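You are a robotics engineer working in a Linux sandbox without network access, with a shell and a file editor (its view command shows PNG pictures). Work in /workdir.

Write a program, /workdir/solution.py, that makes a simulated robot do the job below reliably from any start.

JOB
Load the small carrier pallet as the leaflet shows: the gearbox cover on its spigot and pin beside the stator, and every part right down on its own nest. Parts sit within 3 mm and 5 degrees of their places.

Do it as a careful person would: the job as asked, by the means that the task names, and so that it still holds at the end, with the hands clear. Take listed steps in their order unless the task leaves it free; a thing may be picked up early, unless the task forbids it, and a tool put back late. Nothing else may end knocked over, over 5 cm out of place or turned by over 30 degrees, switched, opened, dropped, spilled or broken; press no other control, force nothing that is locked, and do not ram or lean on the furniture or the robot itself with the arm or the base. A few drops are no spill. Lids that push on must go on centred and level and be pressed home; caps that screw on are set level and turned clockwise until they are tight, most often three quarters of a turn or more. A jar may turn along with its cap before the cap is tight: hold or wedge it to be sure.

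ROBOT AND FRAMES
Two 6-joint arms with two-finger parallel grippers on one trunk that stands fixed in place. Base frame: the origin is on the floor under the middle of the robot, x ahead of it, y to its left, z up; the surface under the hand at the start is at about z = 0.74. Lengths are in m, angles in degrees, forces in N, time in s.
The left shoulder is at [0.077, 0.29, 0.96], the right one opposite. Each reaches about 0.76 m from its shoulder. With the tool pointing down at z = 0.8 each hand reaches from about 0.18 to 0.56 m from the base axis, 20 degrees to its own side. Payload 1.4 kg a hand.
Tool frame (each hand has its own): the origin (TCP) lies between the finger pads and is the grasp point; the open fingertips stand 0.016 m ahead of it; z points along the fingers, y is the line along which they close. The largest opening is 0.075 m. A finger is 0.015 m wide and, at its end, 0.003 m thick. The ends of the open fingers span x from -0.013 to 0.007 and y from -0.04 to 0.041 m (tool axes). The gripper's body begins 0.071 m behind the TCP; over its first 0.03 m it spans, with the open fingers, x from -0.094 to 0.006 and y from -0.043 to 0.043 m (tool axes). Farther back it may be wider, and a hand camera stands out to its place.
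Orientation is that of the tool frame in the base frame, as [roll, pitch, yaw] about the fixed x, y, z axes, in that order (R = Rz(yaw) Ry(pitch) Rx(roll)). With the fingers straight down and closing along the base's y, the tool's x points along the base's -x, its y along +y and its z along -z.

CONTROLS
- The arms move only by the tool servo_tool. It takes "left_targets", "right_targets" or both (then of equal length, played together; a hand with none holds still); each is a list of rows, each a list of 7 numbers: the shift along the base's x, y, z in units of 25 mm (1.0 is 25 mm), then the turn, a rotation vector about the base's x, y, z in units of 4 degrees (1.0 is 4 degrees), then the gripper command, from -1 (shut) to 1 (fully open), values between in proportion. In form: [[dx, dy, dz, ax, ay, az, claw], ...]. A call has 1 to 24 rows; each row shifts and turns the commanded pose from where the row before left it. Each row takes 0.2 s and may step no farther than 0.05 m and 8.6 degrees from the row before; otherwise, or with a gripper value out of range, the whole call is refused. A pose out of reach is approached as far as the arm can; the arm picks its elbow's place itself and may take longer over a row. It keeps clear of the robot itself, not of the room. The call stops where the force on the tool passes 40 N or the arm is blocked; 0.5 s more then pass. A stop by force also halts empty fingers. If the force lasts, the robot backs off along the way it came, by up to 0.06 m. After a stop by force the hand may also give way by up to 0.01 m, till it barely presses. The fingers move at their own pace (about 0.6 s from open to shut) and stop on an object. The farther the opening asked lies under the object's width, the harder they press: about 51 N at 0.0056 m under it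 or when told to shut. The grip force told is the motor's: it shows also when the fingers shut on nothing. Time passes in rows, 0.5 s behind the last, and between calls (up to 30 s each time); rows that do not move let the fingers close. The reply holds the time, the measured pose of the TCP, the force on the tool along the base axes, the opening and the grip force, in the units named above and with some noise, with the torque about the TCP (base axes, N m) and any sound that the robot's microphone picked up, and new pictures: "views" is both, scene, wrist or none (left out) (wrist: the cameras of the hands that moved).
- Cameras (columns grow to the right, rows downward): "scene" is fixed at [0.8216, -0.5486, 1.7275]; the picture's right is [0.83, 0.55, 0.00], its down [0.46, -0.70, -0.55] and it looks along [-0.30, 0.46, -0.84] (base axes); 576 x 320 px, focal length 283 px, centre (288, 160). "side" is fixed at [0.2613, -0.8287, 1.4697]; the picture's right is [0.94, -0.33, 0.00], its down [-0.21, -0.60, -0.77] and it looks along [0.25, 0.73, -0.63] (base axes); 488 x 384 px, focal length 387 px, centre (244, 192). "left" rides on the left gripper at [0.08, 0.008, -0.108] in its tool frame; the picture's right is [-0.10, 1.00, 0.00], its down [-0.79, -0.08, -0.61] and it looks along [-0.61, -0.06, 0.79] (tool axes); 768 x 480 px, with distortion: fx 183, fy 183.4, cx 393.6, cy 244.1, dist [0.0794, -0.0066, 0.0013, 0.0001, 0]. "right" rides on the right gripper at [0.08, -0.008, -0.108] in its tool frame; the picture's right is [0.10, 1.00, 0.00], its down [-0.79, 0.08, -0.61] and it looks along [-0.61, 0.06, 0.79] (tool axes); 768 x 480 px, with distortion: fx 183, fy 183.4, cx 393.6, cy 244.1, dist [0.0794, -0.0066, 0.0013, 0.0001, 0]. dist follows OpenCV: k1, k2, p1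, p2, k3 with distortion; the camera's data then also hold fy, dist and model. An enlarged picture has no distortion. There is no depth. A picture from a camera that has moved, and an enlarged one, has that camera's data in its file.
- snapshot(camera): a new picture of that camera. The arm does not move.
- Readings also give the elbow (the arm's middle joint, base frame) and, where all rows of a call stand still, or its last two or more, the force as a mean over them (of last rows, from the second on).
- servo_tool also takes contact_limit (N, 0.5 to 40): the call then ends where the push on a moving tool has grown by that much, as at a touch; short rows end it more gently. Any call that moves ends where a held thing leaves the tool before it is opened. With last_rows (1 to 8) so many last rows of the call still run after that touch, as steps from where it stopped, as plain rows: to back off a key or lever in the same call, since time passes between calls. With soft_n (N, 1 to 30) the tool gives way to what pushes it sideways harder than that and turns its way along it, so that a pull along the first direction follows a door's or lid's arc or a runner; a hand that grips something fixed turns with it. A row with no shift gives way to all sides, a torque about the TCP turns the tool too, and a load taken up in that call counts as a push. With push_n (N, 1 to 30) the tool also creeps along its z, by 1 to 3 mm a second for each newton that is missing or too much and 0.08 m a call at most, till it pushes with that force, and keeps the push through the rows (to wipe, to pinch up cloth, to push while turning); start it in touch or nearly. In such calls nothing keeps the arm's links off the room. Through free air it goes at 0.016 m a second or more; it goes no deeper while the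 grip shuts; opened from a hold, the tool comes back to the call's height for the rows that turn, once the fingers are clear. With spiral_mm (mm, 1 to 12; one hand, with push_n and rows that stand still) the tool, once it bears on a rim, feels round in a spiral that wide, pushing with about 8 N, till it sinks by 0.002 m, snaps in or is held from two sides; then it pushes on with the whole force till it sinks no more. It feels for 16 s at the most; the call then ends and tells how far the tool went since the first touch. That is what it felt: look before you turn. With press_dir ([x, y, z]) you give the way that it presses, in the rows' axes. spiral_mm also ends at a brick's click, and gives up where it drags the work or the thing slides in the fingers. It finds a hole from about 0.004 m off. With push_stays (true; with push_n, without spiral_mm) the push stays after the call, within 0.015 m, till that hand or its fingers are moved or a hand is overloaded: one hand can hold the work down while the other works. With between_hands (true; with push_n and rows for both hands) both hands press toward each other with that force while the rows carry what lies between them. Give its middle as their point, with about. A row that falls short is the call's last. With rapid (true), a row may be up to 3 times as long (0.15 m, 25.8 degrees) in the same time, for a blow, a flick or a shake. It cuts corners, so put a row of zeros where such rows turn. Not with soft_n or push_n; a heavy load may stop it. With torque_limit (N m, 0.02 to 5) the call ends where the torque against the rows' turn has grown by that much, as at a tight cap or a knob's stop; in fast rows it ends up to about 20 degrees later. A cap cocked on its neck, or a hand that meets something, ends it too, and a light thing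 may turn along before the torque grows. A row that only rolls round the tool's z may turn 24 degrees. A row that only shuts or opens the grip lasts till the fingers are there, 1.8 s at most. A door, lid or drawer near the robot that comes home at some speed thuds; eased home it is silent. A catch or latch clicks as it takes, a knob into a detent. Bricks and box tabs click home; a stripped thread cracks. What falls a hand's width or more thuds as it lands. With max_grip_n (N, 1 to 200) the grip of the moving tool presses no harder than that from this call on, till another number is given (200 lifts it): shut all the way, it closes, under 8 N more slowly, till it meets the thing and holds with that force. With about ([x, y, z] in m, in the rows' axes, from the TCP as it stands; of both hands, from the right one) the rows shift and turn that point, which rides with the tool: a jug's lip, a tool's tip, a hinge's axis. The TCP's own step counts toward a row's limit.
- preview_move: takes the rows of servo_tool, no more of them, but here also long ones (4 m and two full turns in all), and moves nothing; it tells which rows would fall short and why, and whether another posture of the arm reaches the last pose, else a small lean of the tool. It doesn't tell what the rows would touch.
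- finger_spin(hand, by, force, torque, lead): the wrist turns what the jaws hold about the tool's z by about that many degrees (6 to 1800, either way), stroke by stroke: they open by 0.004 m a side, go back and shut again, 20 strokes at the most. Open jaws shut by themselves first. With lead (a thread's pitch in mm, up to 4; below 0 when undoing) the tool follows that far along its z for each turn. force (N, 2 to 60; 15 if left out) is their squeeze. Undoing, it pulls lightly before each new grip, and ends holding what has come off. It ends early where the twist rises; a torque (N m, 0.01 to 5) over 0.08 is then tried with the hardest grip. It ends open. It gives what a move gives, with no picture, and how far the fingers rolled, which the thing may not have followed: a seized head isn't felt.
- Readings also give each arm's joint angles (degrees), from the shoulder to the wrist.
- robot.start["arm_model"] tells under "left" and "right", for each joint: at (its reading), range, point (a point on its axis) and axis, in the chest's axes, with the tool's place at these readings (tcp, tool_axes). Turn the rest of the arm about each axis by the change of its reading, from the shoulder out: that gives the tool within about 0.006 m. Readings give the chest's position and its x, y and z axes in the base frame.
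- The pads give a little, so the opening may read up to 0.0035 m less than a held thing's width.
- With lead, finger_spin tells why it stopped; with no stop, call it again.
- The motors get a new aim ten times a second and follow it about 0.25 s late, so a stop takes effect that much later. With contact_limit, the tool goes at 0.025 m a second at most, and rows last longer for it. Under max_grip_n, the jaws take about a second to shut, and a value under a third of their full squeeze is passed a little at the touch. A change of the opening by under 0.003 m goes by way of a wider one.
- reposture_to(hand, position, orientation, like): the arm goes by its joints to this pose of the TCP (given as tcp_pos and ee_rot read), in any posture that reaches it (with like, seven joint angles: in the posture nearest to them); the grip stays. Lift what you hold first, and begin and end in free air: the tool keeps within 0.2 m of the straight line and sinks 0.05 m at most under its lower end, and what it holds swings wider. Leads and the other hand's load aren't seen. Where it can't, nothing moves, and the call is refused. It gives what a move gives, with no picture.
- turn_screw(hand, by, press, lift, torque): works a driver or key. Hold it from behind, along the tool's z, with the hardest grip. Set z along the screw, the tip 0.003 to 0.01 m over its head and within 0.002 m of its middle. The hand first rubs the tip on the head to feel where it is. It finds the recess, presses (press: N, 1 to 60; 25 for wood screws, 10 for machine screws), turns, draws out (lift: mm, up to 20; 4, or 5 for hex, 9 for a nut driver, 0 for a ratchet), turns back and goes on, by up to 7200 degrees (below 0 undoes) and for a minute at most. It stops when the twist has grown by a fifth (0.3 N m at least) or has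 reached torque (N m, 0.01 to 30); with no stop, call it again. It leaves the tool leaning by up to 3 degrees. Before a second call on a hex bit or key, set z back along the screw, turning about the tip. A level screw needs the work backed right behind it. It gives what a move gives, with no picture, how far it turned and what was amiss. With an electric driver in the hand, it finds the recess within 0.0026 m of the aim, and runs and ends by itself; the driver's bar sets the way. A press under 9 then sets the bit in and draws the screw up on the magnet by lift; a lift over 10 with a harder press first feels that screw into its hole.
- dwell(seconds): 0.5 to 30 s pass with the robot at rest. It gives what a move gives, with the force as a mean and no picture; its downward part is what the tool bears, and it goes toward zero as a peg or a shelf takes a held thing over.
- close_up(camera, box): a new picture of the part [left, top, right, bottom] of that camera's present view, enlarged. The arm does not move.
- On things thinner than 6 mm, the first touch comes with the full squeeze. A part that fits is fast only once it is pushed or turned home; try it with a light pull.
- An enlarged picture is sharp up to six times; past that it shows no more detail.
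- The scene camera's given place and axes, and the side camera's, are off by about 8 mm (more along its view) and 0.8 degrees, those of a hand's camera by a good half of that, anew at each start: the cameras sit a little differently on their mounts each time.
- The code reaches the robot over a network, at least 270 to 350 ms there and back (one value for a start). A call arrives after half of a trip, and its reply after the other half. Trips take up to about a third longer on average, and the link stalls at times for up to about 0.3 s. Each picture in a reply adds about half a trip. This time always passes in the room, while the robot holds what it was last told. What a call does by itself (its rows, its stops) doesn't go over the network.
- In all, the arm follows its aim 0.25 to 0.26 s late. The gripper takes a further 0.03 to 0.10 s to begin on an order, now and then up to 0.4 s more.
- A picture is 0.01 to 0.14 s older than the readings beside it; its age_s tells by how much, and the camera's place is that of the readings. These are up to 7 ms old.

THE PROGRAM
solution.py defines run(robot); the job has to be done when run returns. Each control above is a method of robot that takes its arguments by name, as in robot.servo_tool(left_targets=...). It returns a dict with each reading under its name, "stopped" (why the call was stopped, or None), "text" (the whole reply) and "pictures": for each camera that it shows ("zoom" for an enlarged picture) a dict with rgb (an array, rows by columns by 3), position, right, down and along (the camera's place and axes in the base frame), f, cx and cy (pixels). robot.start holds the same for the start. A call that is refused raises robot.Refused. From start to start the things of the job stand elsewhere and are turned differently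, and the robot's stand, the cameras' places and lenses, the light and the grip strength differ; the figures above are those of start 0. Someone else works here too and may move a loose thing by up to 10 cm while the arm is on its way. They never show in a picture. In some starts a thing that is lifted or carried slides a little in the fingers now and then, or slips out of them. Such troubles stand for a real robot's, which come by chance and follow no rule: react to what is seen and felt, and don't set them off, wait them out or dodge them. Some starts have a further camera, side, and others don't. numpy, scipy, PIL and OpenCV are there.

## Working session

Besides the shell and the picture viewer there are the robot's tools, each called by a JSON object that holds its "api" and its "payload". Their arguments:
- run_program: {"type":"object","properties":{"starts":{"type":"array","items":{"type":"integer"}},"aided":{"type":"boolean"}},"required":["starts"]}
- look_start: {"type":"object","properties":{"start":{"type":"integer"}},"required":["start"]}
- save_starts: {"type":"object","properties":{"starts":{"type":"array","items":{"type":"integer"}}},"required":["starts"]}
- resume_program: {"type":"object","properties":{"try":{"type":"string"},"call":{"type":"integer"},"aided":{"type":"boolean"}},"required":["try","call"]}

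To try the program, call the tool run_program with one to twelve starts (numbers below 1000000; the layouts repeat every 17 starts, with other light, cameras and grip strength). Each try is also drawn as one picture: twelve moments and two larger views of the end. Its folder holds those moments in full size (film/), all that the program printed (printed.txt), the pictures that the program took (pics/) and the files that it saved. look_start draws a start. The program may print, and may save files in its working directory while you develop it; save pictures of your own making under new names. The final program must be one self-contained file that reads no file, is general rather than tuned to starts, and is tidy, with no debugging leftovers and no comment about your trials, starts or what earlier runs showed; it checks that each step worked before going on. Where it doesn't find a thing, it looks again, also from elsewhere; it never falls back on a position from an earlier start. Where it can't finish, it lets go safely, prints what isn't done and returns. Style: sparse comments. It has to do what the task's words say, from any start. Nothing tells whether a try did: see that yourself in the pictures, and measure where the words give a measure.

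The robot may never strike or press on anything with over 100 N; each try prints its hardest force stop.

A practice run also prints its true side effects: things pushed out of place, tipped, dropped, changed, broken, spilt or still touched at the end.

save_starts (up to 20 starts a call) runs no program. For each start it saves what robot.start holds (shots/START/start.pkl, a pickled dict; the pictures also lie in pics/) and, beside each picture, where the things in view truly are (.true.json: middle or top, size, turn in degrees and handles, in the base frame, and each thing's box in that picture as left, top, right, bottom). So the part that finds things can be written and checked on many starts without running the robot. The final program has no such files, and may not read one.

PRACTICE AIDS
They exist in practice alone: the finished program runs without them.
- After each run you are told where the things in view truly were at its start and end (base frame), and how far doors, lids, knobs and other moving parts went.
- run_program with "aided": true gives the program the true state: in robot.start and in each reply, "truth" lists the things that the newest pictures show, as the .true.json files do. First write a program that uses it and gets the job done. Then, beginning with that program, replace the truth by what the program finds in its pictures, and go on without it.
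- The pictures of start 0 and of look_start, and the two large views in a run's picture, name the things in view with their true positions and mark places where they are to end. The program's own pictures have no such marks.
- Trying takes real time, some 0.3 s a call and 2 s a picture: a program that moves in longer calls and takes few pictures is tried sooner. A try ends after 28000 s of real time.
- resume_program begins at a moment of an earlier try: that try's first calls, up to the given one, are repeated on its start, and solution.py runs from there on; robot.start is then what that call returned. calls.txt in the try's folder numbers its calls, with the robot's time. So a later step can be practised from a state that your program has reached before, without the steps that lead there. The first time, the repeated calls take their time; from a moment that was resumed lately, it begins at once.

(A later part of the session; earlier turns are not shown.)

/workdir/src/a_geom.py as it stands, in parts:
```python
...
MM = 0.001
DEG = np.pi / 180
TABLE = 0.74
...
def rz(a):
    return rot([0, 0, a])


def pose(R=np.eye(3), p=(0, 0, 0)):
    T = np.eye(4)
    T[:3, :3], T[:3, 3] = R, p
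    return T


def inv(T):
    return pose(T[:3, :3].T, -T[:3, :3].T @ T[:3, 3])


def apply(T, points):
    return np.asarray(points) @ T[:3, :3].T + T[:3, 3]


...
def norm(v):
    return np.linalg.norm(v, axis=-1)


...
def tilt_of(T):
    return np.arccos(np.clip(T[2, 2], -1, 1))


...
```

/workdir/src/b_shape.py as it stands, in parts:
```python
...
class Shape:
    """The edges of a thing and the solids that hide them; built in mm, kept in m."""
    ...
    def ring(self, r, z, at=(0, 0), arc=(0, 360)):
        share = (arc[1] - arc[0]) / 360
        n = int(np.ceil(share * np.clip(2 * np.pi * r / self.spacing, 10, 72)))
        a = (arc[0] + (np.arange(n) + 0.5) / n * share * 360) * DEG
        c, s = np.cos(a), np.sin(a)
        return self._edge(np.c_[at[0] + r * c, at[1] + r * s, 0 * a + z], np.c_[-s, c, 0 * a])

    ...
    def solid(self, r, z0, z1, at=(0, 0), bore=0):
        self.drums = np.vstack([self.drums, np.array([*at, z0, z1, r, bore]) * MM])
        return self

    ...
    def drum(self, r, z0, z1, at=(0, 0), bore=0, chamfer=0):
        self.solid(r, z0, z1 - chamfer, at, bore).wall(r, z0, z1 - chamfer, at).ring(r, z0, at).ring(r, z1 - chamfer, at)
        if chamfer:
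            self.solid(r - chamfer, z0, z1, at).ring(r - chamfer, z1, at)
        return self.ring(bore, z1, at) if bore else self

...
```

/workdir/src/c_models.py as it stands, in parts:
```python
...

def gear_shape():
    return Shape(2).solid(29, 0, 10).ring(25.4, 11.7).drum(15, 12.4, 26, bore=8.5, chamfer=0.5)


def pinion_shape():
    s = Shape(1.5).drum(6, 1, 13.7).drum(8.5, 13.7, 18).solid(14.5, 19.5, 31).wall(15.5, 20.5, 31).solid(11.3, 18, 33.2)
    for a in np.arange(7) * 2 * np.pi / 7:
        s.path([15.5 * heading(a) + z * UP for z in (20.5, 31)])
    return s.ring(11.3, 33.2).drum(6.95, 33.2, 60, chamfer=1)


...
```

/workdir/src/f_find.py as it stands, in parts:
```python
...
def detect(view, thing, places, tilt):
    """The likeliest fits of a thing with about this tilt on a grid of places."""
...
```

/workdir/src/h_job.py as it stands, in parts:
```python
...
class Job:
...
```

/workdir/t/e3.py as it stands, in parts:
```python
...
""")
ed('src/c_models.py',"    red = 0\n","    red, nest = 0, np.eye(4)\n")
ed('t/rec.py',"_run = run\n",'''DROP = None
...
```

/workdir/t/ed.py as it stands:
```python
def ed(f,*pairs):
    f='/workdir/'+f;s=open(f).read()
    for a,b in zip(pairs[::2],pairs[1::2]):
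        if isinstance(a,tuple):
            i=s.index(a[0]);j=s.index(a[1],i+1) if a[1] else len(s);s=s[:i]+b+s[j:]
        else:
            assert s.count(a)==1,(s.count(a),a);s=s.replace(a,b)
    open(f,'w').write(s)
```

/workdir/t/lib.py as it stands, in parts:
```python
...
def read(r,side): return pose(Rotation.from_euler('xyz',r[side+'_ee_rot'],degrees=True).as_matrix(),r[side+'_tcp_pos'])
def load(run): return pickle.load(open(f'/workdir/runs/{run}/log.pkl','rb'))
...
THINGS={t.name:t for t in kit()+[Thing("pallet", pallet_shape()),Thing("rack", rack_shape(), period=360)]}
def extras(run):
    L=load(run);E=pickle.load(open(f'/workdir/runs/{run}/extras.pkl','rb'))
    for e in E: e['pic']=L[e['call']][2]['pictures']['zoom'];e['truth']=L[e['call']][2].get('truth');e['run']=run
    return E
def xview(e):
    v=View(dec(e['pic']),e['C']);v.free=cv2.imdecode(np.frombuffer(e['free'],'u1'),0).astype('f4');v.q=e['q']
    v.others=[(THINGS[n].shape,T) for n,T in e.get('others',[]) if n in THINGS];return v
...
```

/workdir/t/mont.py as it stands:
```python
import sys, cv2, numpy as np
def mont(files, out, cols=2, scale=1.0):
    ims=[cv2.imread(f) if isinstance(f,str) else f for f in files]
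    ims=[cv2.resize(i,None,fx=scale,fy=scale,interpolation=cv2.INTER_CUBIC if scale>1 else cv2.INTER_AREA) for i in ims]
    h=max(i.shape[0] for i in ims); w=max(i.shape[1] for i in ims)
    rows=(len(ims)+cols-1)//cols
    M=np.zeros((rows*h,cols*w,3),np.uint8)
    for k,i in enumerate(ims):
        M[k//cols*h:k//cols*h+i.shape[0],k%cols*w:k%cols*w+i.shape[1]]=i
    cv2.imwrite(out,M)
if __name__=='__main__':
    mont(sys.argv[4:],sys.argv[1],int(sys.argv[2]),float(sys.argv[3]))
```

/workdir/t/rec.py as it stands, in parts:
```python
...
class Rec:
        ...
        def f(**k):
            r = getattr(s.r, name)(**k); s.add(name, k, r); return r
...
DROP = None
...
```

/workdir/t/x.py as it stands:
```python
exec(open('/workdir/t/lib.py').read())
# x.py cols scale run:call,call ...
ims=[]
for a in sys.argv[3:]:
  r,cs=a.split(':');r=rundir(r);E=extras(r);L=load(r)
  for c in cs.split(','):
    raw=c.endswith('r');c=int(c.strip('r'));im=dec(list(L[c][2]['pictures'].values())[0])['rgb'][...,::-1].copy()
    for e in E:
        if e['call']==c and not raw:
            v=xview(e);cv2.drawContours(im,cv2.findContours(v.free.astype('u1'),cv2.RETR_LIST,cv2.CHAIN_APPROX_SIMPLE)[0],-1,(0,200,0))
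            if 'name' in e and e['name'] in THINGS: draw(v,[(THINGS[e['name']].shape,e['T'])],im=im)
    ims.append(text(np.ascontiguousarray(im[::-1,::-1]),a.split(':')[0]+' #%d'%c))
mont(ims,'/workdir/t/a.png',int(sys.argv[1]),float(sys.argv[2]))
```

{"api": "run_program", "payload": {"starts": [1,7,4,16,6,9,10,11], "aided": true}}

```text
start 1: the program ran to its end; ended at 716 s after 345 calls; force stops 0; side effects: none; picture: runs/031_start1/film.png
truly, at the start (base frame, m): small gearbox cover middle [0.618, 0.379, 0.763], turned 104.0 degrees; small wound stator middle [0.743, -0.457, 0.762], turned -121.0 degrees; small end shield middle [0.322, 0.156, 0.756], turned 155.0 degrees; small drive gear middle [0.302, -0.239, 0.753], turned -60.0 degrees; pinion shaft middle [0.451, -0.306, 0.77], turned -169.0 degrees; finished rotor middle [0.299, -0.386, 0.782], turned 121.0 degrees; wide sealed bearing middle [0.384, -0.419, 0.747], turned 50.0 degrees; narrow sealed bearing middle [0.458, -0.424, 0.745], turned -124.0 degrees; small carrier pallet middle [0.57, -0.05, 0.766], turned -90.0 degrees
truly, at the end (base frame, m): small gearbox cover middle [0.64, 0.033, 0.801], turned -90.0 degrees; small wound stator middle [0.639, -0.155, 0.789], turned -89.0 degrees; small end shield middle [0.322, 0.156, 0.756], turned 155.0 degrees; small drive gear middle [0.487, -0.064, 0.776], turned 16.0 degrees; pinion shaft middle [0.451, -0.306, 0.77], turned -169.0 degrees; finished rotor middle [0.486, -0.12, 0.806], turned -177.0 degrees; wide sealed bearing middle [0.384, -0.419, 0.747], turned 50.0 degrees; narrow sealed bearing middle [0.458, -0.424, 0.745], turned -124.0 degrees
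ave up gear
Not on its nest: gear, shield, wide bearing, narrow bearing, pinion

start 7: the program ran to its end; ended at 725 s after 364 calls; force stops 0; side effects: none; picture: runs/031_start7/film.png
truly, at the start (base frame, m): small gearbox cover middle [0.617, 0.323, 0.763], turned -84.0 degrees; small wound stator middle [0.634, -0.513, 0.762], turned 13.0 degrees; small end shield middle [0.398, 0.247, 0.756], turned 145.0 degrees; small drive gear middle [0.458, -0.358, 0.753], turned 77.0 degrees; pinion shaft middle [0.426, -0.273, 0.77], turned -85.0 degrees; finished rotor middle [0.411, -0.515, 0.782], turned 125.0 degrees; wide sealed bearing middle [0.373, -0.186, 0.747], turned -178.0 degrees; narrow sealed bearing middle [0.377, -0.36, 0.745], turned -45.0 degrees; small carrier pallet middle [0.57, -0.05, 0.766], turned -90.0 degrees
truly, at the end (base frame, m): small gearbox cover middle [0.64, 0.033, 0.801], turned -90.0 degrees; small wound stator middle [0.64, -0.155, 0.789], turned -90.0 degrees; small end shield middle [0.398, 0.247, 0.756], turned 145.0 degrees; small drive gear middle [0.579, -0.097, 0.775], turned 102.0 degrees; pinion shaft middle [0.426, -0.273, 0.77], turned -85.0 degrees; finished rotor middle [0.486, -0.12, 0.806], turned 176.0 degrees; wide sealed bearing middle [0.373, -0.186, 0.747], turned -178.0 degrees; narrow sealed bearing middle [0.377, -0.36, 0.745], turned -45.0 degrees
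ave up gear
Not on its nest: gear, shield, wide bearing, narrow bearing, pinion

start 4: the program ran to its end; ended at 803 s after 373 calls; force stops 0; side effects: none; picture: runs/031_start4/film.png
truly, at the start (base frame, m): small gearbox cover middle [0.258, 0.832, 0.763], turned -178.0 degrees; small wound stator middle [0.643, 0.279, 0.762], turned -50.0 degrees; small end shield middle [0.079, 0.647, 0.756], turned -131.0 degrees; small drive gear middle [0.296, 0.135, 0.753], turned 68.0 degrees; pinion shaft middle [0.709, 0.138, 0.77], turned 57.0 degrees; finished rotor middle [0.521, 0.244, 0.782], turned 130.0 degrees; wide sealed bearing middle [0.45, -0.009, 0.747], turned -37.0 degrees; narrow sealed bearing middle [0.409, 0.087, 0.745], turned 115.0 degrees; small carrier pallet middle [0.368, 0.438, 0.766], turned -45.0 degrees; pallet leaflet middle [0.565, 0.631, 0.873], turned -42.0 degrees
truly, at the end (base frame, m): small gearbox cover middle [0.358, 0.547, 0.801], turned -45.0 degrees; small wound stator middle [0.491, 0.413, 0.789], turned -44.0 degrees; small end shield middle [0.079, 0.647, 0.756], turned -131.0 degrees; small drive gear middle [0.206, 0.266, 0.753], turned 88.0 degrees; pinion shaft middle [0.709, 0.138, 0.77], turned 57.0 degrees; finished rotor middle [0.358, 0.329, 0.806], turned 180.0 degrees; wide sealed bearing middle [0.45, -0.009, 0.747], turned -37.0 degrees; narrow sealed bearing middle [0.409, 0.087, 0.745], turned 115.0 degrees; small carrier pallet middle [0.368, 0.438, 0.766], turned -45.0 degrees; pallet leaflet middle [0.565, 0.631, 0.873], turned -42.0 degrees
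ave up gear
Not on its nest: gear, shield, wide bearing, narrow bearing, pinion

start 16: the program ran to its end; ended at 984 s after 518 calls; force stops 0; side effects: none; picture: runs/031_start16/film.png
truly, at the start (base frame, m): small gearbox cover middle [0.735, 0.467, 0.763], turned 128.0 degrees; small wound stator middle [0.71, -0.239, 0.762], turned -32.0 degrees; small end shield middle [0.384, 0.41, 0.756], turned -32.0 degrees; small drive gear middle [0.354, -0.118, 0.753], turned 84.0 degrees; pinion shaft middle [0.447, -0.345, 0.77], turned -66.0 degrees; finished rotor middle [0.374, -0.422, 0.782], turned 140.0 degrees; wide sealed bearing middle [0.319, 0.022, 0.747], turned 84.0 degrees; narrow sealed bearing middle [0.46, -0.428, 0.745], turned -78.0 degrees; small carrier pallet middle [0.57, 0.1, 0.766], turned -90.0 degrees
truly, at the end (base frame, m): small gearbox cover middle [0.64, 0.183, 0.801], turned -90.0 degrees; small wound stator middle [0.64, -0.005, 0.789], turned -89.0 degrees; small end shield middle [0.496, 0.218, 0.79], turned -90.0 degrees; small drive gear middle [0.518, 0.108, 0.783], turned 170.0 degrees; pinion shaft middle [0.454, 0.108, 0.794], turned -14.0 degrees; finished rotor middle [0.486, 0.03, 0.806], turned -161.0 degrees; wide sealed bearing middle [0.52, -0.048, 0.777], turned 135.0 degrees; narrow sealed bearing middle [0.456, -0.048, 0.775], turned 21.0 degrees
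68 [0.  1.5 3.9 0.  0.1 0.1] truth [640.  -5.] 27 -89.0 0
The pallet is loaded.

start 6: the program ran to its end; ended at 912 s after 362 calls; force stops 0; side effects: none; picture: runs/031_start6/film.png
truly, at the start (base frame, m): small gearbox cover middle [0.68, 0.312, 0.763], turned 9.0 degrees; small wound stator middle [0.723, -0.399, 0.762], turned -82.0 degrees; small end shield middle [0.426, 0.239, 0.756], turned 62.0 degrees; small drive gear middle [0.313, -0.269, 0.753], turned 67.0 degrees; pinion shaft middle [0.281, -0.371, 0.77], turned -24.0 degrees; finished rotor middle [0.453, -0.366, 0.766], turned 91.0 degrees; wide sealed bearing middle [0.521, -0.532, 0.747], turned -68.0 degrees; narrow sealed bearing middle [0.413, -0.285, 0.745], turned -148.0 degrees; small carrier pallet middle [0.57, -0.05, 0.766], turned -90.0 degrees
truly, at the end (base frame, m): small gearbox cover middle [0.64, 0.033, 0.801], turned -90.0 degrees; small wound stator middle [0.638, -0.155, 0.789], turned -89.0 degrees; small end shield middle [0.426, 0.239, 0.756], turned 62.0 degrees; small drive gear middle [0.313, -0.269, 0.753], turned 67.0 degrees; pinion shaft middle [0.281, -0.371, 0.77], turned -24.0 degrees; finished rotor middle [0.17, 0.167, 0.767], turned 125.0 degrees; wide sealed bearing middle [0.521, -0.532, 0.747], turned -68.0 degrees; narrow sealed bearing middle [0.413, -0.285, 0.745], turned -148.0 degrees
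otor
Not on its nest: rotor, gear, shield, wide bearing, narrow bearing, pinion

start 9: the program ran to its end; ended at 1035 s after 472 calls; force stops 0; side effects: none; picture: runs/031_start9/film.png
truly, at the start (base frame, m): small gearbox cover middle [0.625, 0.557, 0.763], turned 81.0 degrees; small wound stator middle [0.776, -0.168, 0.762], turned -171.0 degrees; small end shield middle [0.38, 0.478, 0.756], turned -170.0 degrees; small drive gear middle [0.333, 0.002, 0.753], turned -44.0 degrees; pinion shaft middle [0.501, -0.325, 0.77], turned 54.0 degrees; finished rotor middle [0.574, -0.37, 0.782], turned -95.0 degrees; wide sealed bearing middle [0.31, -0.305, 0.747], turned 119.0 degrees; narrow sealed bearing middle [0.444, -0.272, 0.745], turned -89.0 degrees; small carrier pallet middle [0.57, 0.15, 0.766], turned -90.0 degrees
truly, at the end (base frame, m): small gearbox cover middle [0.64, 0.234, 0.801], turned -90.0 degrees; small wound stator middle [0.638, 0.046, 0.789], turned -89.0 degrees; small end shield middle [0.405, 0.27, 0.773], turned -92.0 degrees; small drive gear middle [0.518, 0.158, 0.783], turned -14.0 degrees; pinion shaft middle [0.501, -0.325, 0.77], turned 54.0 degrees; finished rotor middle [0.486, 0.08, 0.806], turned -46.0 degrees; wide sealed bearing middle [0.31, -0.305, 0.747], turned 119.0 degrees; narrow sealed bearing middle [0.444, -0.272, 0.745], turned -89.0 degrees
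d: gave up shield
Not on its nest: shield, wide bearing, narrow bearing, pinion

start 10: the program ran to its end; ended at 1259 s after 599 calls; force stops 0; side effects: none; picture: runs/031_start10/film.png
truly, at the start (base frame, m): small gearbox cover middle [0.764, 0.447, 0.763], turned -27.0 degrees; small wound stator middle [0.747, -0.336, 0.762], turned -35.0 degrees; small end shield middle [0.413, 0.392, 0.756], turned 118.0 degrees; small drive gear middle [0.527, -0.141, 0.753], turned 166.0 degrees; pinion shaft middle [0.246, -0.186, 0.77], turned 132.0 degrees; finished rotor middle [0.611, -0.157, 0.782], turned 13.0 degrees; wide sealed bearing middle [0.464, -0.295, 0.747], turned -98.0 degrees; narrow sealed bearing middle [0.39, -0.335, 0.745], turned 33.0 degrees; small carrier pallet middle [0.57, 0.1, 0.766], turned -90.0 degrees
truly, at the end (base frame, m): small gearbox cover middle [0.64, 0.183, 0.801], turned -90.0 degrees; small wound stator middle [0.639, -0.005, 0.789], turned -89.0 degrees; small end shield middle [0.496, 0.218, 0.79], turned -90.0 degrees; small drive gear middle [0.518, 0.108, 0.783], turned 140.0 degrees; pinion shaft middle [0.454, 0.108, 0.794], turned -144.0 degrees; finished rotor middle [0.486, 0.03, 0.806], turned 28.0 degrees; wide sealed bearing middle [0.52, -0.048, 0.777], turned -70.0 degrees; narrow sealed bearing middle [0.456, -0.048, 0.775], turned 76.0 degrees
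8 -0.1  0.1  0.  -0.2  0.1] truth [454. 108.] 24 -144.0 0
The pallet is loaded.

start 11: the program ran to its end; ended at 725 s after 344 calls; force stops 0; side effects: none; picture: runs/031_start11/film.png
truly, at the start (base frame, m): small gearbox cover middle [0.623, 0.415, 0.763], turned -105.0 degrees; small wound stator middle [0.662, -0.33, 0.762], turned -93.0 degrees; small end shield middle [0.348, 0.305, 0.756], turned -140.0 degrees; small drive gear middle [0.323, -0.286, 0.753], turned -86.0 degrees; pinion shaft middle [0.389, -0.409, 0.77], turned 176.0 degrees; finished rotor middle [0.366, -0.162, 0.782], turned -56.0 degrees; wide sealed bearing middle [0.417, -0.285, 0.747], turned -39.0 degrees; narrow sealed bearing middle [0.435, -0.482, 0.745], turned 128.0 degrees; small carrier pallet middle [0.57, 0.0, 0.766], turned -90.0 degrees
truly, at the end (base frame, m): small gearbox cover middle [0.64, 0.084, 0.801], turned -90.0 degrees; small wound stator middle [0.64, -0.104, 0.789], turned -90.0 degrees; small end shield middle [0.348, 0.305, 0.756], turned -140.0 degrees; small drive gear middle [0.583, -0.007, 0.794], turned -60.0 degrees; pinion shaft middle [0.389, -0.409, 0.77], turned 176.0 degrees; finished rotor middle [0.486, -0.07, 0.806], turned -50.0 degrees; wide sealed bearing middle [0.417, -0.285, 0.747], turned -39.0 degrees; narrow sealed bearing middle [0.435, -0.482, 0.745], turned 128.0 degrees
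ave up gear
Not on its nest: gear, shield, wide bearing, narrow bearing, pinion
```

```bash
cd /workdir; cat > t/d.sh <<'E'
for d in /workdir/runs/$1_start${2:-*}; do echo "== $d"; grep -e '^DROP' -e '^plan' -e '^[a-z ]*: ' -e '^STOP' -e '^cpu' -e Error $d/out.txt | sed 's/stopped in row//;s/(the readings.*one//;s/; the commanded.*one//;s/\. / /g' | sed '/^plan/s/\] \[[^]]*\] \[[^]]*\]$/]/' | grep -v 'slipped out' | awk '/^DROP/{p=$2} p!="" && (index($0,p) || /^STOP|^cpu|Error/)' | cut -c1-130; done
E
sh t/d.sh 031
```

```text
== /workdir/runs/031_start1
DROP gear 66 ([0.487, -0.064, 0.776], 0.761, 177)
gear: it was not found
cpu 128
== /workdir/runs/031_start10
DROP shield 58 ([0.401, 0.221, 0.772], 0.738, 16)
plan shield 1.2/0.9 here 0.3 left tilt 5 [0 30.] [-75 118 34 0.]
STOP  11 (left hand): the held thing left the tool [-14.1 17.3 121.9 19.9 -4.1 -11.5]
plan shield 1.2/0.9 here 0.3 left tilt 5 [0 30.] [-75 118 34 0.]
DROP narrow bearing 42 ([0.469, -0.084, 0.767], 0.762, 0)
plan narrow bearing 11.9/11.2 here 9.6 right tilt 5 [0 35.] [-113 -148 30 10.]
DROP pinion 31 ([0.449, 0.082, 0.792], 0.762, 0)
plan pinion 1.0/1.0 here 0.6 left tilt 10 [0 14.] [-115 8 24 35.]
cpu 234
== /workdir/runs/031_start11
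DROP stator 90 ([0.651, -0.233, 0.774], 0.738, 14)
plan stator 3.5/3.3 here 1.2 right tilt 40 [-42.5 26 ] [69 -105 27 0.]
STOP  9 (right hand): the held thing left the tool [23.6 20.2 117 27.1 1.9 10.3]
DROP gear 59 ([0.583, -0.007, 0.794], 0.75, 63)
gear: it was not found
cpu 163
== /workdir/runs/031_start16
DROP gear 70 ([0.483, 0.173, 0.782], 0.76, 15)
plan gear 1.4/1.4 here 0.6 left tilt 15 [0 30.] [-51 8 30 75.]
DROP wide bearing 75 ([0.408, -0.049, 0.759], 0.734, 145)
plan wide bearing 3.9/3.8 here 2.0 right tilt 25 [0 47.] [-49 -148 30 -100.]
DROP narrow bearing 87 ([0.529, -0.149, 0.745], 0.74, 0)
plan narrow bearing 3.1/3.1 here 1.5 right tilt 15 [0 35.] [-113 -148 30 -40.]
cpu 124
== /workdir/runs/031_start4
DROP gear 88 ([0.206, 0.266, 0.753], 0.74, 0)
plan gear 15.2/6.6 here 6.1 right tilt 50 [0 30.] [-220 -120 0 -115.]
STOP None [66.3 67.6 50.4 36.1 -46.3 -60.3]
STOP None [66.3 67.6 50.5 36 -46.3 -60.3]
STOP None [66.3 67.6 50.7 35.8 -46.3 -60.4]
STOP None [66.3 67.6 50.8 35.3 -46.3 -60.3]
gear: the arm is held up
plan gear 18.8/8.2 here 7.7 right tilt 50 [0 30.] [-220 -120 0 -115.]
STOP None [66.3 66.9 51.5 35.2 -46.1 -60.2]
STOP None [66.3 66.9 52.6 34.3 -46.1 -60.3]
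STOP None [66.3 67 52.6 34.1 -46.1 -60.2]
STOP None [66.3 67 52.6 33.5 -46.1 -60.3]
gear: the arm is held up
plan gear 22.9/10.3 here 9.8 right tilt 50 [0 30.] [-220 -120 0 -115.]
STOP None [66.3 67.4 52.2 34.9 -46.1 -60.1]
STOP None [66.3 67.7 52.1 33.5 -45.9 -60.1]
STOP None [66.3 67.7 52.2 33.1 -45.9 -60.2]
STOP None [66.3 67.7 52.2 33.2 -45.9 -60.2]
gear: the arm is held up
plan gear 22.4/12.2 here 11.7 left tilt 25 [0 30.] [-51 8 30 -60.]
STOP None [19.9 14.1 147.8 32.8 15.8 -41.9]
STOP None [19.9 14.1 147.8 32.8 15.8 -41.9]
STOP None [19.9 14.1 147.8 32.8 15.7 -41.9]
gear: the arm is held up
plan gear 31.6/14.7 here 14.3 right tilt 50 [0 30.] [-220 -120 0 -120.]
STOP None [65.9 73.5 39 47.4 -48 -67.7]
STOP None [65.9 73.6 39.1 46.3 -48 -67.7]
STOP None [65.9 73.7 39.1 46.1 -48 -67.7]
STOP None [65.9 73.7 40.3 45.8 -48.1 -67.7]
gear: the arm is held up
plan gear 22.0/14.2 here 13.7 left tilt 25 [0 30.] [-51 8 30 -60.]
STOP None [20 14.4 147.4 33.3 15.7 -41.7]
STOP None [20 14.4 147.4 33.3 15.7 -41.7]
STOP None [20 14.4 147.4 33.3 15.7 -41.7]
gear: the arm is held up
plan gear 36.1/15.9 here 15.4 right tilt 50 [0 30.] [-220 -120 0 -120.]
STOP None [65.9 73.5 40.1 45 -48.2 -67.6]
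STOP None [65.9 73.6 40.6 45 -48.2 -67.6]
STOP None [65.9 73.8 40.6 44.7 -47.8 -67 ]
gear: the arm is held up
plan gear 20.7/16.1 here 15.6 left tilt 25 [0 30.] [-51 8 30 -60.]
STOP None [19.8 13.7 147.6 33.4 15.7 -41.8]
STOP None [19.9 13.8 147.6 33.4 15.7 -41.8]
STOP None [19.9 13.8 147.6 33.4 15.7 -41.9]
gear: the arm is held up
plan gear 40.5/18.2 here 17.7 right tilt 50 [0 30.] [-220 -120 0 -120.]
STOP None [65.9 73.2 39.3 46.6 -48.1 -67.7]
STOP None [65.9 73.1 41.5 45.1 -48.2 -67.7]
STOP None [65.9 73.5 41.4 44.8 -48.1 -67.3]
STOP None [65.9 73.7 41 44.5 -48.1 -67.3]
gear: the arm is held up
cpu 135
== /workdir/runs/031_start6
DROP rotor 12 ([0.188, 0.141, 0.767], 0.737, 90)
rotor: it was not found
cpu 365
== /workdir/runs/031_start7
DROP gear 67 ([0.579, -0.097, 0.775], 0.762, 180)
plan gear 2.0/1.9 here 1.0 right tilt 20 [0 30.] [-51 8 30 -10.]
gear: it is not where it was
gear: it was not found
cpu 132
== /workdir/runs/031_start9
DROP shield 62 ([0.405, 0.27, 0.773], 0.739, 17)
shield: it was not found
cpu 197
```

```bash
cd /workdir; for s in 9 7 1 11 6; do awk '/^DROP/{f=1; buf=""} f{buf=buf"\n"$0} END{print buf}' runs/031_start$s/out.txt | grep -e seek -e DROP -e sight | head -7 | cut -c1-130; done
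```

```text
DROP shield 62 ([0.405, 0.27, 0.773], 0.739, 17)
  #408 seek 0.41 shield m0.41 n323 [1.9 0.4 -0.9 0.7 -0.9 0.3] truth [405. 270.] -1 -92.0 17
  #438 seek 0.39 shield m0.39 n344 [0.7 0.6 1.2 1.5 -0.1 0.5] truth [405. 270.] -1 -92.0 17
  #453 seek 0.25 shield m0.25 n246 [-0.1 1.6 -3.8 2.1 0.1 -70.8] truth [405. 270.] -1 -92.0 17
  #460 seek 0.32 shield m0.32 n261 [-3.4 8.9 7.5 -0.4 -3. 2.9] truth [405. 270.] -1 -92.0 17
DROP gear 67 ([0.579, -0.097, 0.775], 0.762, 180)
  #241 seek 0.46 gear m0.46 n222 [0.4 0.9 -1.9 0.7 -0.2 -0. ] truth [579. -97.] 22 102.0 180
  #245 seek 0.44 gear m0.44 n220 [0.7 2.3 -2.3 2.2 -1.6 -0. ] truth [579. -97.] 22 102.0 180
  #249 seek 0.51 gear m0.51 n219 [0. 0.2 -1.4 0.4 0.3 -0. ] truth [579. -97.] 22 102.0 180
  #251 sight gear m0.41 n206 [-1.8 -1.6 -7.6 0. 0.5 -0. ] truth [579. -97.] 22 102.0 180
  #256 seek 0.43 gear m0.43 n219 [0.6 0.4 -1.9 -0.1 0.3 -0. ] truth [579. -97.] 22 102.0 180
  #260 seek 0.36 gear m0.36 n216 [-5.1 -5.3 -5.9 -17.6 17.7 2.8] truth [579. -97.] 22 102.0 180
DROP gear 66 ([0.487, -0.064, 0.776], 0.761, 177)
  #238 seek 0.44 gear m0.44 n220 [1.1 2.6 -3.9 4.4 -1.3 0. ] truth [487. -64.] 21 16.0 177
  #242 seek 0.27 gear m0.27 n218 [-1.5 -5. 5.1 -2.4 1.6 0.1] truth [487. -64.] 21 16.0 177
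  #246 seek 0.44 gear m0.44 n215 [0.2 0. -1.3 0.6 0.2 -0. ] truth [487. -64.] 21 16.0 177
  #250 seek 0.33 gear m0.33 n220 [1.4 1.2 -2. 2.4 -2.3 0.2] truth [487. -64.] 21 16.0 177
  #257 seek 0.35 gear m0.35 n212 [-2.4 -0.7 7.6 0.8 -1.5 0.1] truth [487. -64.] 21 16.0 177
  #261 seek 0.33 gear m0.33 n217 [-6.7 -1.1 10.5 1.5 2.9 0. ] truth [487. -64.] 21 16.0 177
DROP gear 59 ([0.583, -0.007, 0.794], 0.75, 63)
  #234 seek 0.46 gear m0.46 n218 [0.6 1. -1.8 0.1 -0.1 -0. ] truth [583. -7.] 10 -60.0 63
  #238 seek 0.40 gear m0.40 n214 [-1.3 -6.5 5.9 -4.6 -5.5 0.3] truth [583. -7.] 10 -60.0 63
  #242 seek 0.46 gear m0.46 n215 [0.7 0.3 -1.9 0.1 -0.2 0. ] truth [583. -7.] 10 -60.0 63
  #246 seek 0.46 gear m0.46 n214 [0.9 0.7 -2.7 0.3 -0.3 0. ] truth [583. -7.] 10 -60.0 63
  #250 seek 0.24 gear m0.24 n198 [-1.7 0.7 -1.2 -0.2 -1.5 0.1] truth [583. -7.] 10 -60.0 63
  #254 seek 0.35 gear m0.35 n218 [0. 1.5 1.3 0.6 -1.7 -0.1] truth [583. -7.] 10 -60.0 63
DROP rotor 12 ([0.188, 0.141, 0.767], 0.737, 90)
  #216 seek 0.37 rotor m0.37 n189 [4.4 0. -0.3 -0.1 -0. -0.1] truth [170. 167.] -10 125.0 90
  #217 seek 0.33 rotor m0.33 n183 [5.8 0.5 2.9 -0.3 0. 0.1] truth [170. 167.] -10 125.0 90
  #221 seek 0.37 rotor m0.37 n174 [0.3 -1.1 1.1 -0. -0.1 0.1] truth [170. 167.] -10 125.0 90
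  #222 seek 0.35 rotor m0.35 n188 [-0.9 4.4 -3.6 -0. 0.2 0. ] truth [170. 167.] -10 125.0 90
  #223 seek 0.33 rotor m0.33 n186 [0.4 2.5 -1.3 0. -0.1 -0. ] truth [170. 167.] -10 125.0 90
  #227 seek 0.26 rotor m0.26 n125 [-36.7 76.2 23.8 -175.1 -1.8 -15. ] truth [170. 167.] -10 125.0 90
```

```bash
cd /workdir; python3 t/x.py 3 0.6 9:408,408r 7:241,240r 1:238,237r 11:233r,234 6:215r
```

```text
(no output)
```

View /workdir/t/a.png

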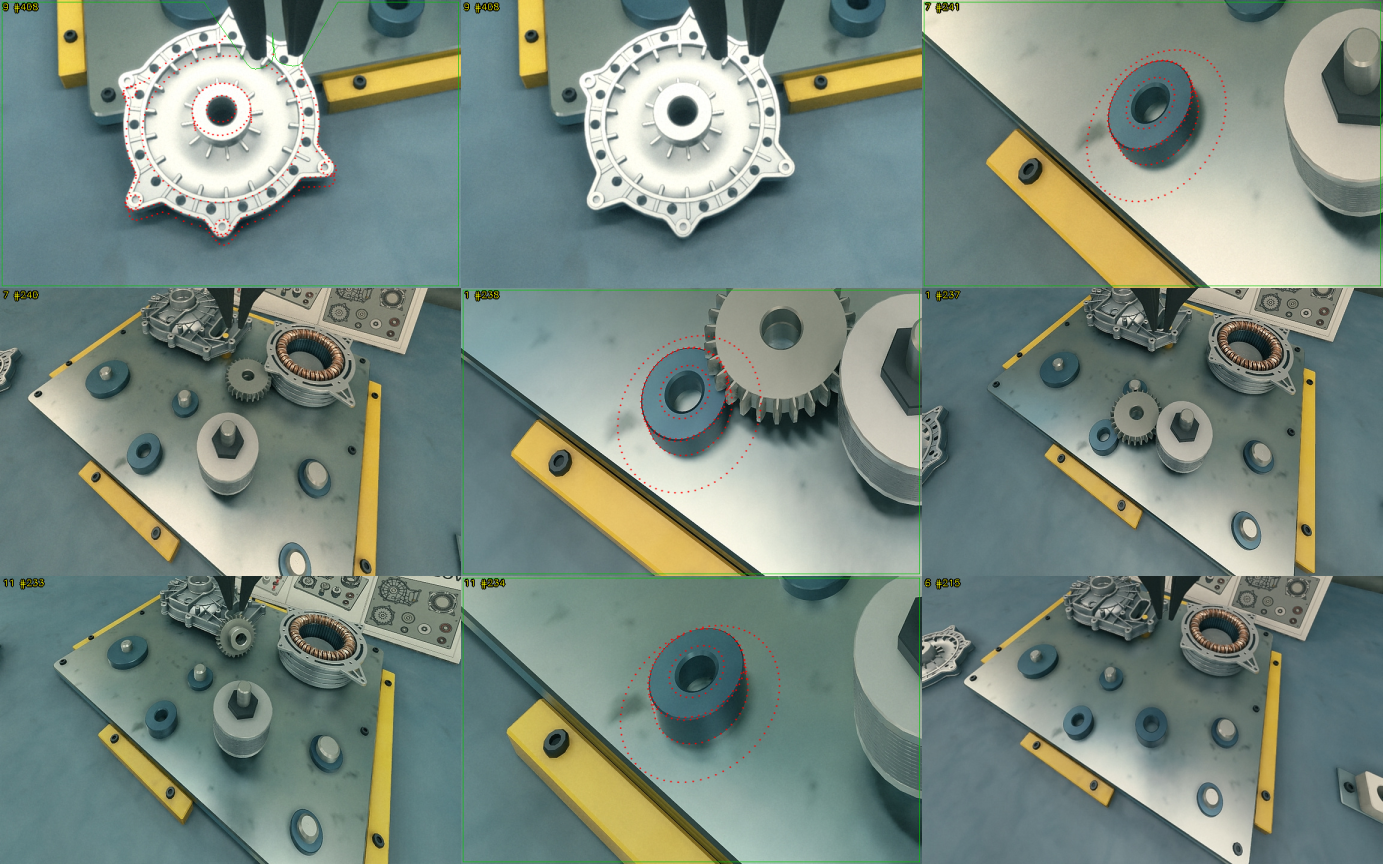

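View /workdir/runs/031_start6/film.png

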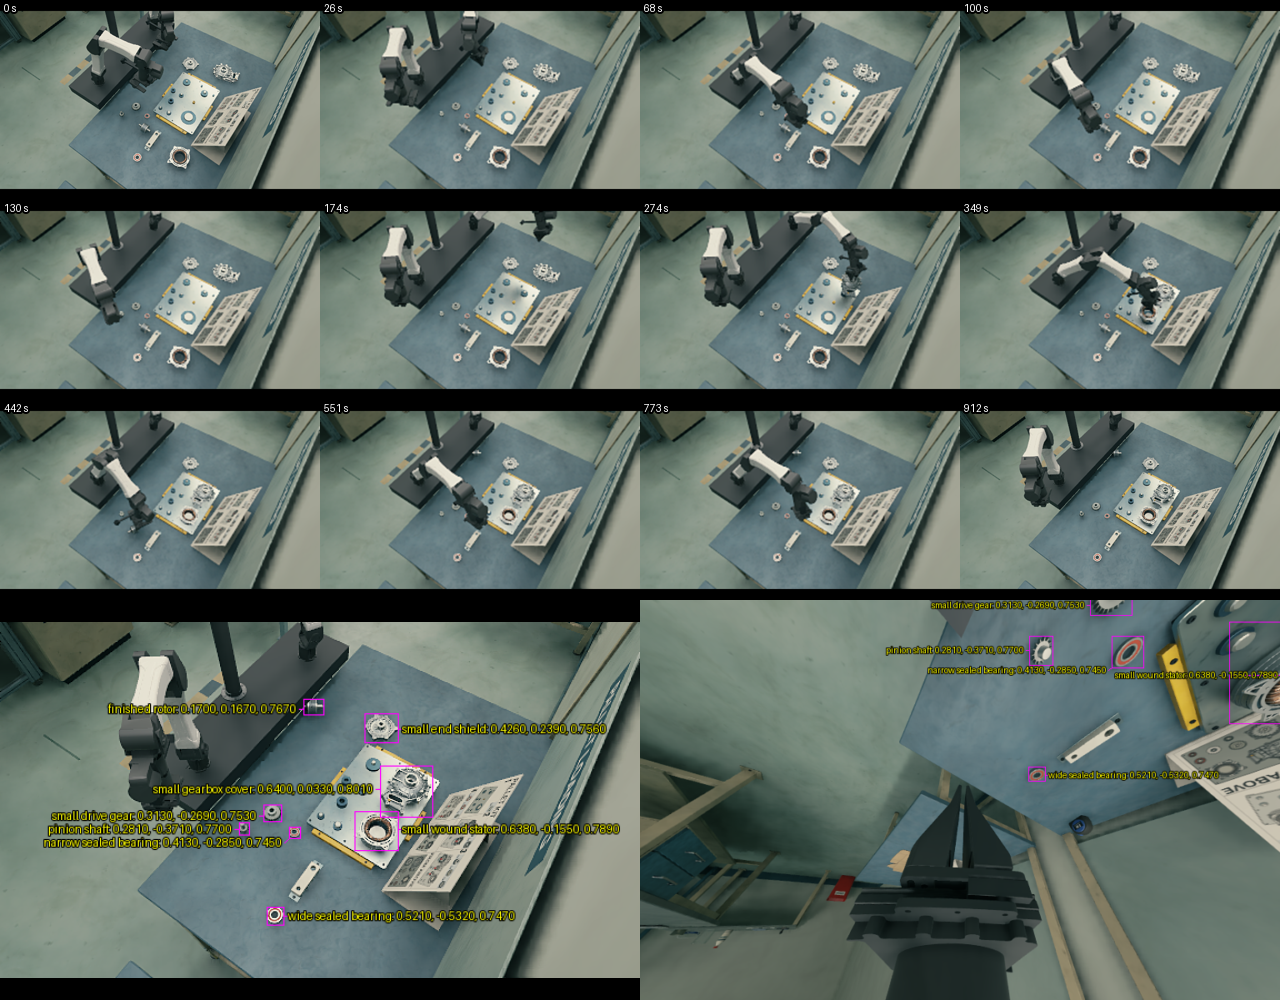

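```bash
cd /workdir; cat > t/an30.py <<'E'
exec(open('t/lib.py').read())
import collections
D=collections.defaultdict(list)
for d in sorted(sum([glob.glob('runs/%s_*'%a) for a in sys.argv[1:]],[])):
    r=d.split('/')[-1]
    try: E=extras(r)
    except Exception: continue
    if not E: continue
    L=load(r);P=[e for e in E if e['tag']=='pallet'][-1]['prior']
    tp=[t for l in L[:30] for t in l[2].get('truth') or [] if t['name']=='small carrier pallet']
    if not tp: continue
    W=pose(rz((tp[0]['yaw']+90)*DEG),[*tp[0]['centre'][:2],TABLE])@inv(P)
    last={};TR=[]
    for l in L:
        for t in l[2].get('truth') or []: last[t['name']]=t
        TR.append(dict(last))
    for e in E:
        tag=e['tag'].split()[0]
        if tag in('seek','sight','held') and e['name']!='rack':
            th=THINGS[e['name']]
            t=[t for n,t in TR[e['call']].items() if all(w in n.split() for w in th.name.split())]
            if not t: continue
            ok=norm(apply(W@e['T'],th.middle)-t[0]['centre'])<.022 and abs(tilt_of(e['T'])/DEG-(t[0]['tilt'] if not th.red else 90-abs(90-t[0]['tilt'])))<12
            D[e['name'],tag,ok].append(float(e['tag'].split()[1]) if tag=='seek' else e['match'])
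np.set_printoptions(precision=2)
for k,v in sorted(D.items()):
    v=np.sort(v);print(k,len(v),(v[:6],round(np.median(v),2)) if k[2] else v[-6:])
E
python3 t/an30.py '02[2-8]' 030 031 | sed 's/np.float64//;s/np\.//g;s/array//'
```

```text
('cover', 'held', True_) 102 (([0.38, 0.39, 0.39, 0.39, 0.4 , 0.4 ]), (0.53))
('cover', 'seek', True_) 30 (([0.51, 0.53, 0.53, 0.54, 0.54, 0.56]), (0.6))
('cover', 'sight', False_) 1 [0.14]
('cover', 'sight', True_) 106 (([0.42, 0.45, 0.46, 0.47, 0.47, 0.49]), (0.57))
('gear', 'held', True_) 57 (([0.6 , 0.6 , 0.61, 0.61, 0.62, 0.62]), (0.71))
('gear', 'seek', False_) 104 [0.46 0.46 0.46 0.47 0.5  0.51]
('gear', 'seek', True_) 25 (([0.69, 0.72, 0.73, 0.73, 0.73, 0.74]), (0.78))
('gear', 'sight', False_) 1 [0.41]
('gear', 'sight', True_) 84 (([0.6 , 0.62, 0.63, 0.65, 0.65, 0.66]), (0.73))
('narrow bearing', 'held', True_) 53 (([0.63, 0.66, 0.66, 0.67, 0.68, 0.69]), (0.76))
('narrow bearing', 'seek', True_) 26 (([0.6 , 0.61, 0.75, 0.77, 0.77, 0.78]), (0.82))
('narrow bearing', 'sight', False_) 1 [0.02]
('narrow bearing', 'sight', True_) 56 (([0.69, 0.71, 0.72, 0.73, 0.74, 0.74]), (0.78))
('pinion', 'held', True_) 138 (([0.5 , 0.51, 0.52, 0.52, 0.53, 0.53]), (0.64))
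('pinion', 'seek', False_) 135 [0.39 0.39 0.4  0.41 0.41 0.42]
('pinion', 'seek', True_) 35 (([0.49, 0.5 , 0.5 , 0.53, 0.53, 0.54]), (0.69))
('pinion', 'sight', False_) 1 [0.02]
('pinion', 'sight', True_) 191 (([0.28, 0.29, 0.5 , 0.52, 0.54, 0.54]), (0.66))
('rotor', 'held', True_) 82 (([0.54, 0.54, 0.55, 0.55, 0.58, 0.6 ]), (0.7))
('rotor', 'seek', False_) 67 [0.42 0.42 0.43 0.43 0.43 0.49]
('rotor', 'seek', True_) 27 (([0.29, 0.44, 0.56, 0.57, 0.66, 0.66]), (0.78))
('rotor', 'sight', True_) 84 (([0.5 , 0.51, 0.53, 0.56, 0.56, 0.57]), (0.79))
('shield', 'held', True_) 53 (([0.5 , 0.52, 0.53, 0.53, 0.55, 0.55]), (0.61))
('shield', 'seek', False_) 4 [0.25 0.32 0.39 0.41]
('shield', 'seek', True_) 29 (([0.61, 0.61, 0.61, 0.62, 0.62, 0.62]), (0.65))
('shield', 'sight', True_) 59 (([0.52, 0.53, 0.54, 0.56, 0.56, 0.56]), (0.63))
('stator', 'held', True_) 107 (([0.34, 0.55, 0.56, 0.57, 0.57, 0.57]), (0.66))
('stator', 'seek', True_) 40 (([0.69, 0.72, 0.73, 0.73, 0.73, 0.74]), (0.77))
('stator', 'sight', False_) 3 [0.06 0.07 0.14]
('stator', 'sight', True_) 123 (([0.63, 0.65, 0.66, 0.66, 0.66, 0.67]), (0.75))
('wide bearing', 'held', True_) 52 (([0.62, 0.62, 0.65, 0.67, 0.67, 0.68]), (0.76))
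('wide bearing', 'seek', True_) 24 (([0.7 , 0.73, 0.76, 0.77, 0.77, 0.79]), (0.84))
('wide bearing', 'sight', True_) 54 (([0.73, 0.74, 0.74, 0.74, 0.74, 0.75]), (0.82))
```

```bash
cd /workdir; cat > t/e4.py <<'E'
exec(open('t/ed.py').read())
ed('src/c_models.py',
("def gear_shape","\n\ndef pinion_shape"),'''def gear_shape():
    s = Shape(2).solid(29, 0, 10, bore=8.5).ring(25.4, 11.7).drum(15, 12.4, 26, bore=8.5, chamfer=0.5)
    return s.ring(25.4, 0).ring(9, 0)
''')
E
cat > t/an31.py <<'E'
exec(open('t/lib.py').read())
# an31.py run part tilts : ranks of detect leads in the views after each drop
def cases(pattern):
    for d in sorted(glob.glob('runs/%s'%pattern)):
        r=d.split('/')[-1];lines=open(d+'/out.txt').read().split('\n')
        for i,l in enumerate(lines):
            if 'slipped out' in l:
                name=l.split(':')[0]
                c0=[int(x.split()[0][1:]) for x in lines[i:] if x.startswith('  #')][0]
                j=[k for k in range(i,len(lines)) if lines[k].startswith('plan') or 'not found' in lines[k]][0]
                c1=[int(x.split()[0][1:]) for x in lines[:j] if x.startswith('  #')][-1]
                yield r,name,c0,c1
if __name__=='__main__':
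  for r,name,c0,c1 in cases(sys.argv[1]):
    if sys.argv[2] not in name: continue
    E=extras(r);L=load(r);th=THINGS[name];P=[e for e in E if e['tag']=='pallet'][-1]['prior']
    tp=[t for l in L[:30] for t in l[2].get('truth') or [] if t['name']=='small carrier pallet']
    W=pose(rz((tp[0]['yaw']+90)*DEG),[*tp[0]['centre'][:2],TABLE])@inv(P)
    job=Job.__new__(Job);job.pallet=THINGS['pallet'];job.pallet.T=P
    for e in [e for e in E if e['tag']=='survey' and c0<=e['call']<=c1][:4]:
        t=[t for l in L[:e['call']+1] for t in l[2].get('truth') or [] if all(w in t['name'].split() for w in name.split())][-1]
        c=apply(inv(W),t['centre']);x,y,_=apply(inv(P),c)
        places=job.places(x-.15,x+.15,y-.15,y+.15,eval(sys.argv[4]) if sys.argv[4:] else th.nest[2,3])
        v=xview(e);t0=time.time()
        fits=sorted([f for tilt in eval(sys.argv[3]) for f in detect(v,th,places,tilt)],key=lambda f:-f.match)
        print(r,name,e['call'],'tilt',t['tilt'],'|',*['%.2f d%d t%d,'%(f.match,norm(apply(f.T,th.middle)-c)/MM,tilt_of(f.T)/DEG) for f in fits[:7]],'%.0fs'%(time.time()-t0),flush=True)
E
python3 t/an31.py '031_*' shield '(0,18,36)'; python3 t/x.py 2 1 1:238r,237r
```

```text
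031_start10 shield 335 tilt 0 | 0.71 d3 t0, 0.62 d4 t2, 0.53 d7 t2, 0.50 d7 t2, 0.45 d6 t11, 0.39 d10 t14, 0.35 d18 t19, 13s
031_start10 shield 358 tilt 16 | 0.41 d5 t29, 0.40 d9 t33, 0.36 d10 t31, 0.29 d13 t33, 0.27 d160 t37, 0.22 d21 t0, 0.22 d15 t19, 12s
031_start10 shield 361 tilt 16 | 0.36 d159 t36, 0.32 d159 t37, 0.32 d159 t37, 0.31 d164 t36, 0.29 d160 t34, 0.29 d168 t35, 0.29 d13 t37, 10s
031_start10 shield 364 tilt 16 | 0.66 d2 t14, 0.65 d0 t15, 0.54 d3 t14, 0.42 d3 t16, 0.39 d9 t29, 0.36 d11 t31, 0.34 d11 t33, 12s
031_start10 shield 381 tilt 16 | 0.45 d6 t30, 0.38 d10 t31, 0.36 d6 t30, 0.24 d11 t14, 0.24 d18 t0, 0.23 d21 t37, 0.22 d13 t20, 12s
031_start10 shield 384 tilt 16 | 0.45 d5 t29, 0.42 d9 t29, 0.38 d13 t34, 0.35 d9 t31, 0.29 d9 t20, 0.27 d9 t20, 0.24 d17 t0, 12s
031_start10 shield 387 tilt 16 | 0.66 d1 t14, 0.64 d4 t13, 0.55 d3 t13, 0.54 d3 t14, 0.46 d2 t29, 0.36 d7 t32, 0.36 d14 t33, 13s
031_start9 shield 369 tilt 17 | 0.46 d1 t27, 0.26 d10 t34, 0.25 d15 t36, 0.23 d187 t36, 0.21 d177 t34, 0.20 d18 t35, 0.19 d19 t15, 12s
031_start9 shield 372 tilt 17 | 0.39 d5 t29, 0.34 d154 t38, 0.32 d159 t37, 0.31 d157 t36, 0.29 d159 t36, 0.27 d168 t36, 0.27 d164 t36, 11s
031_start9 shield 375 tilt 17 | 0.34 d15 t33, 0.28 d154 t37, 0.28 d153 t36, 0.28 d157 t36, 0.27 d15 t33, 0.27 d8 t33, 0.26 d14 t33, 10s
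031_start9 shield 378 tilt 17 | 0.27 d156 t39, 0.25 d154 t37, 0.25 d161 t36, 0.25 d155 t37, 0.25 d161 t36, 0.24 d165 t34, 0.22 d172 t38, 10s
```

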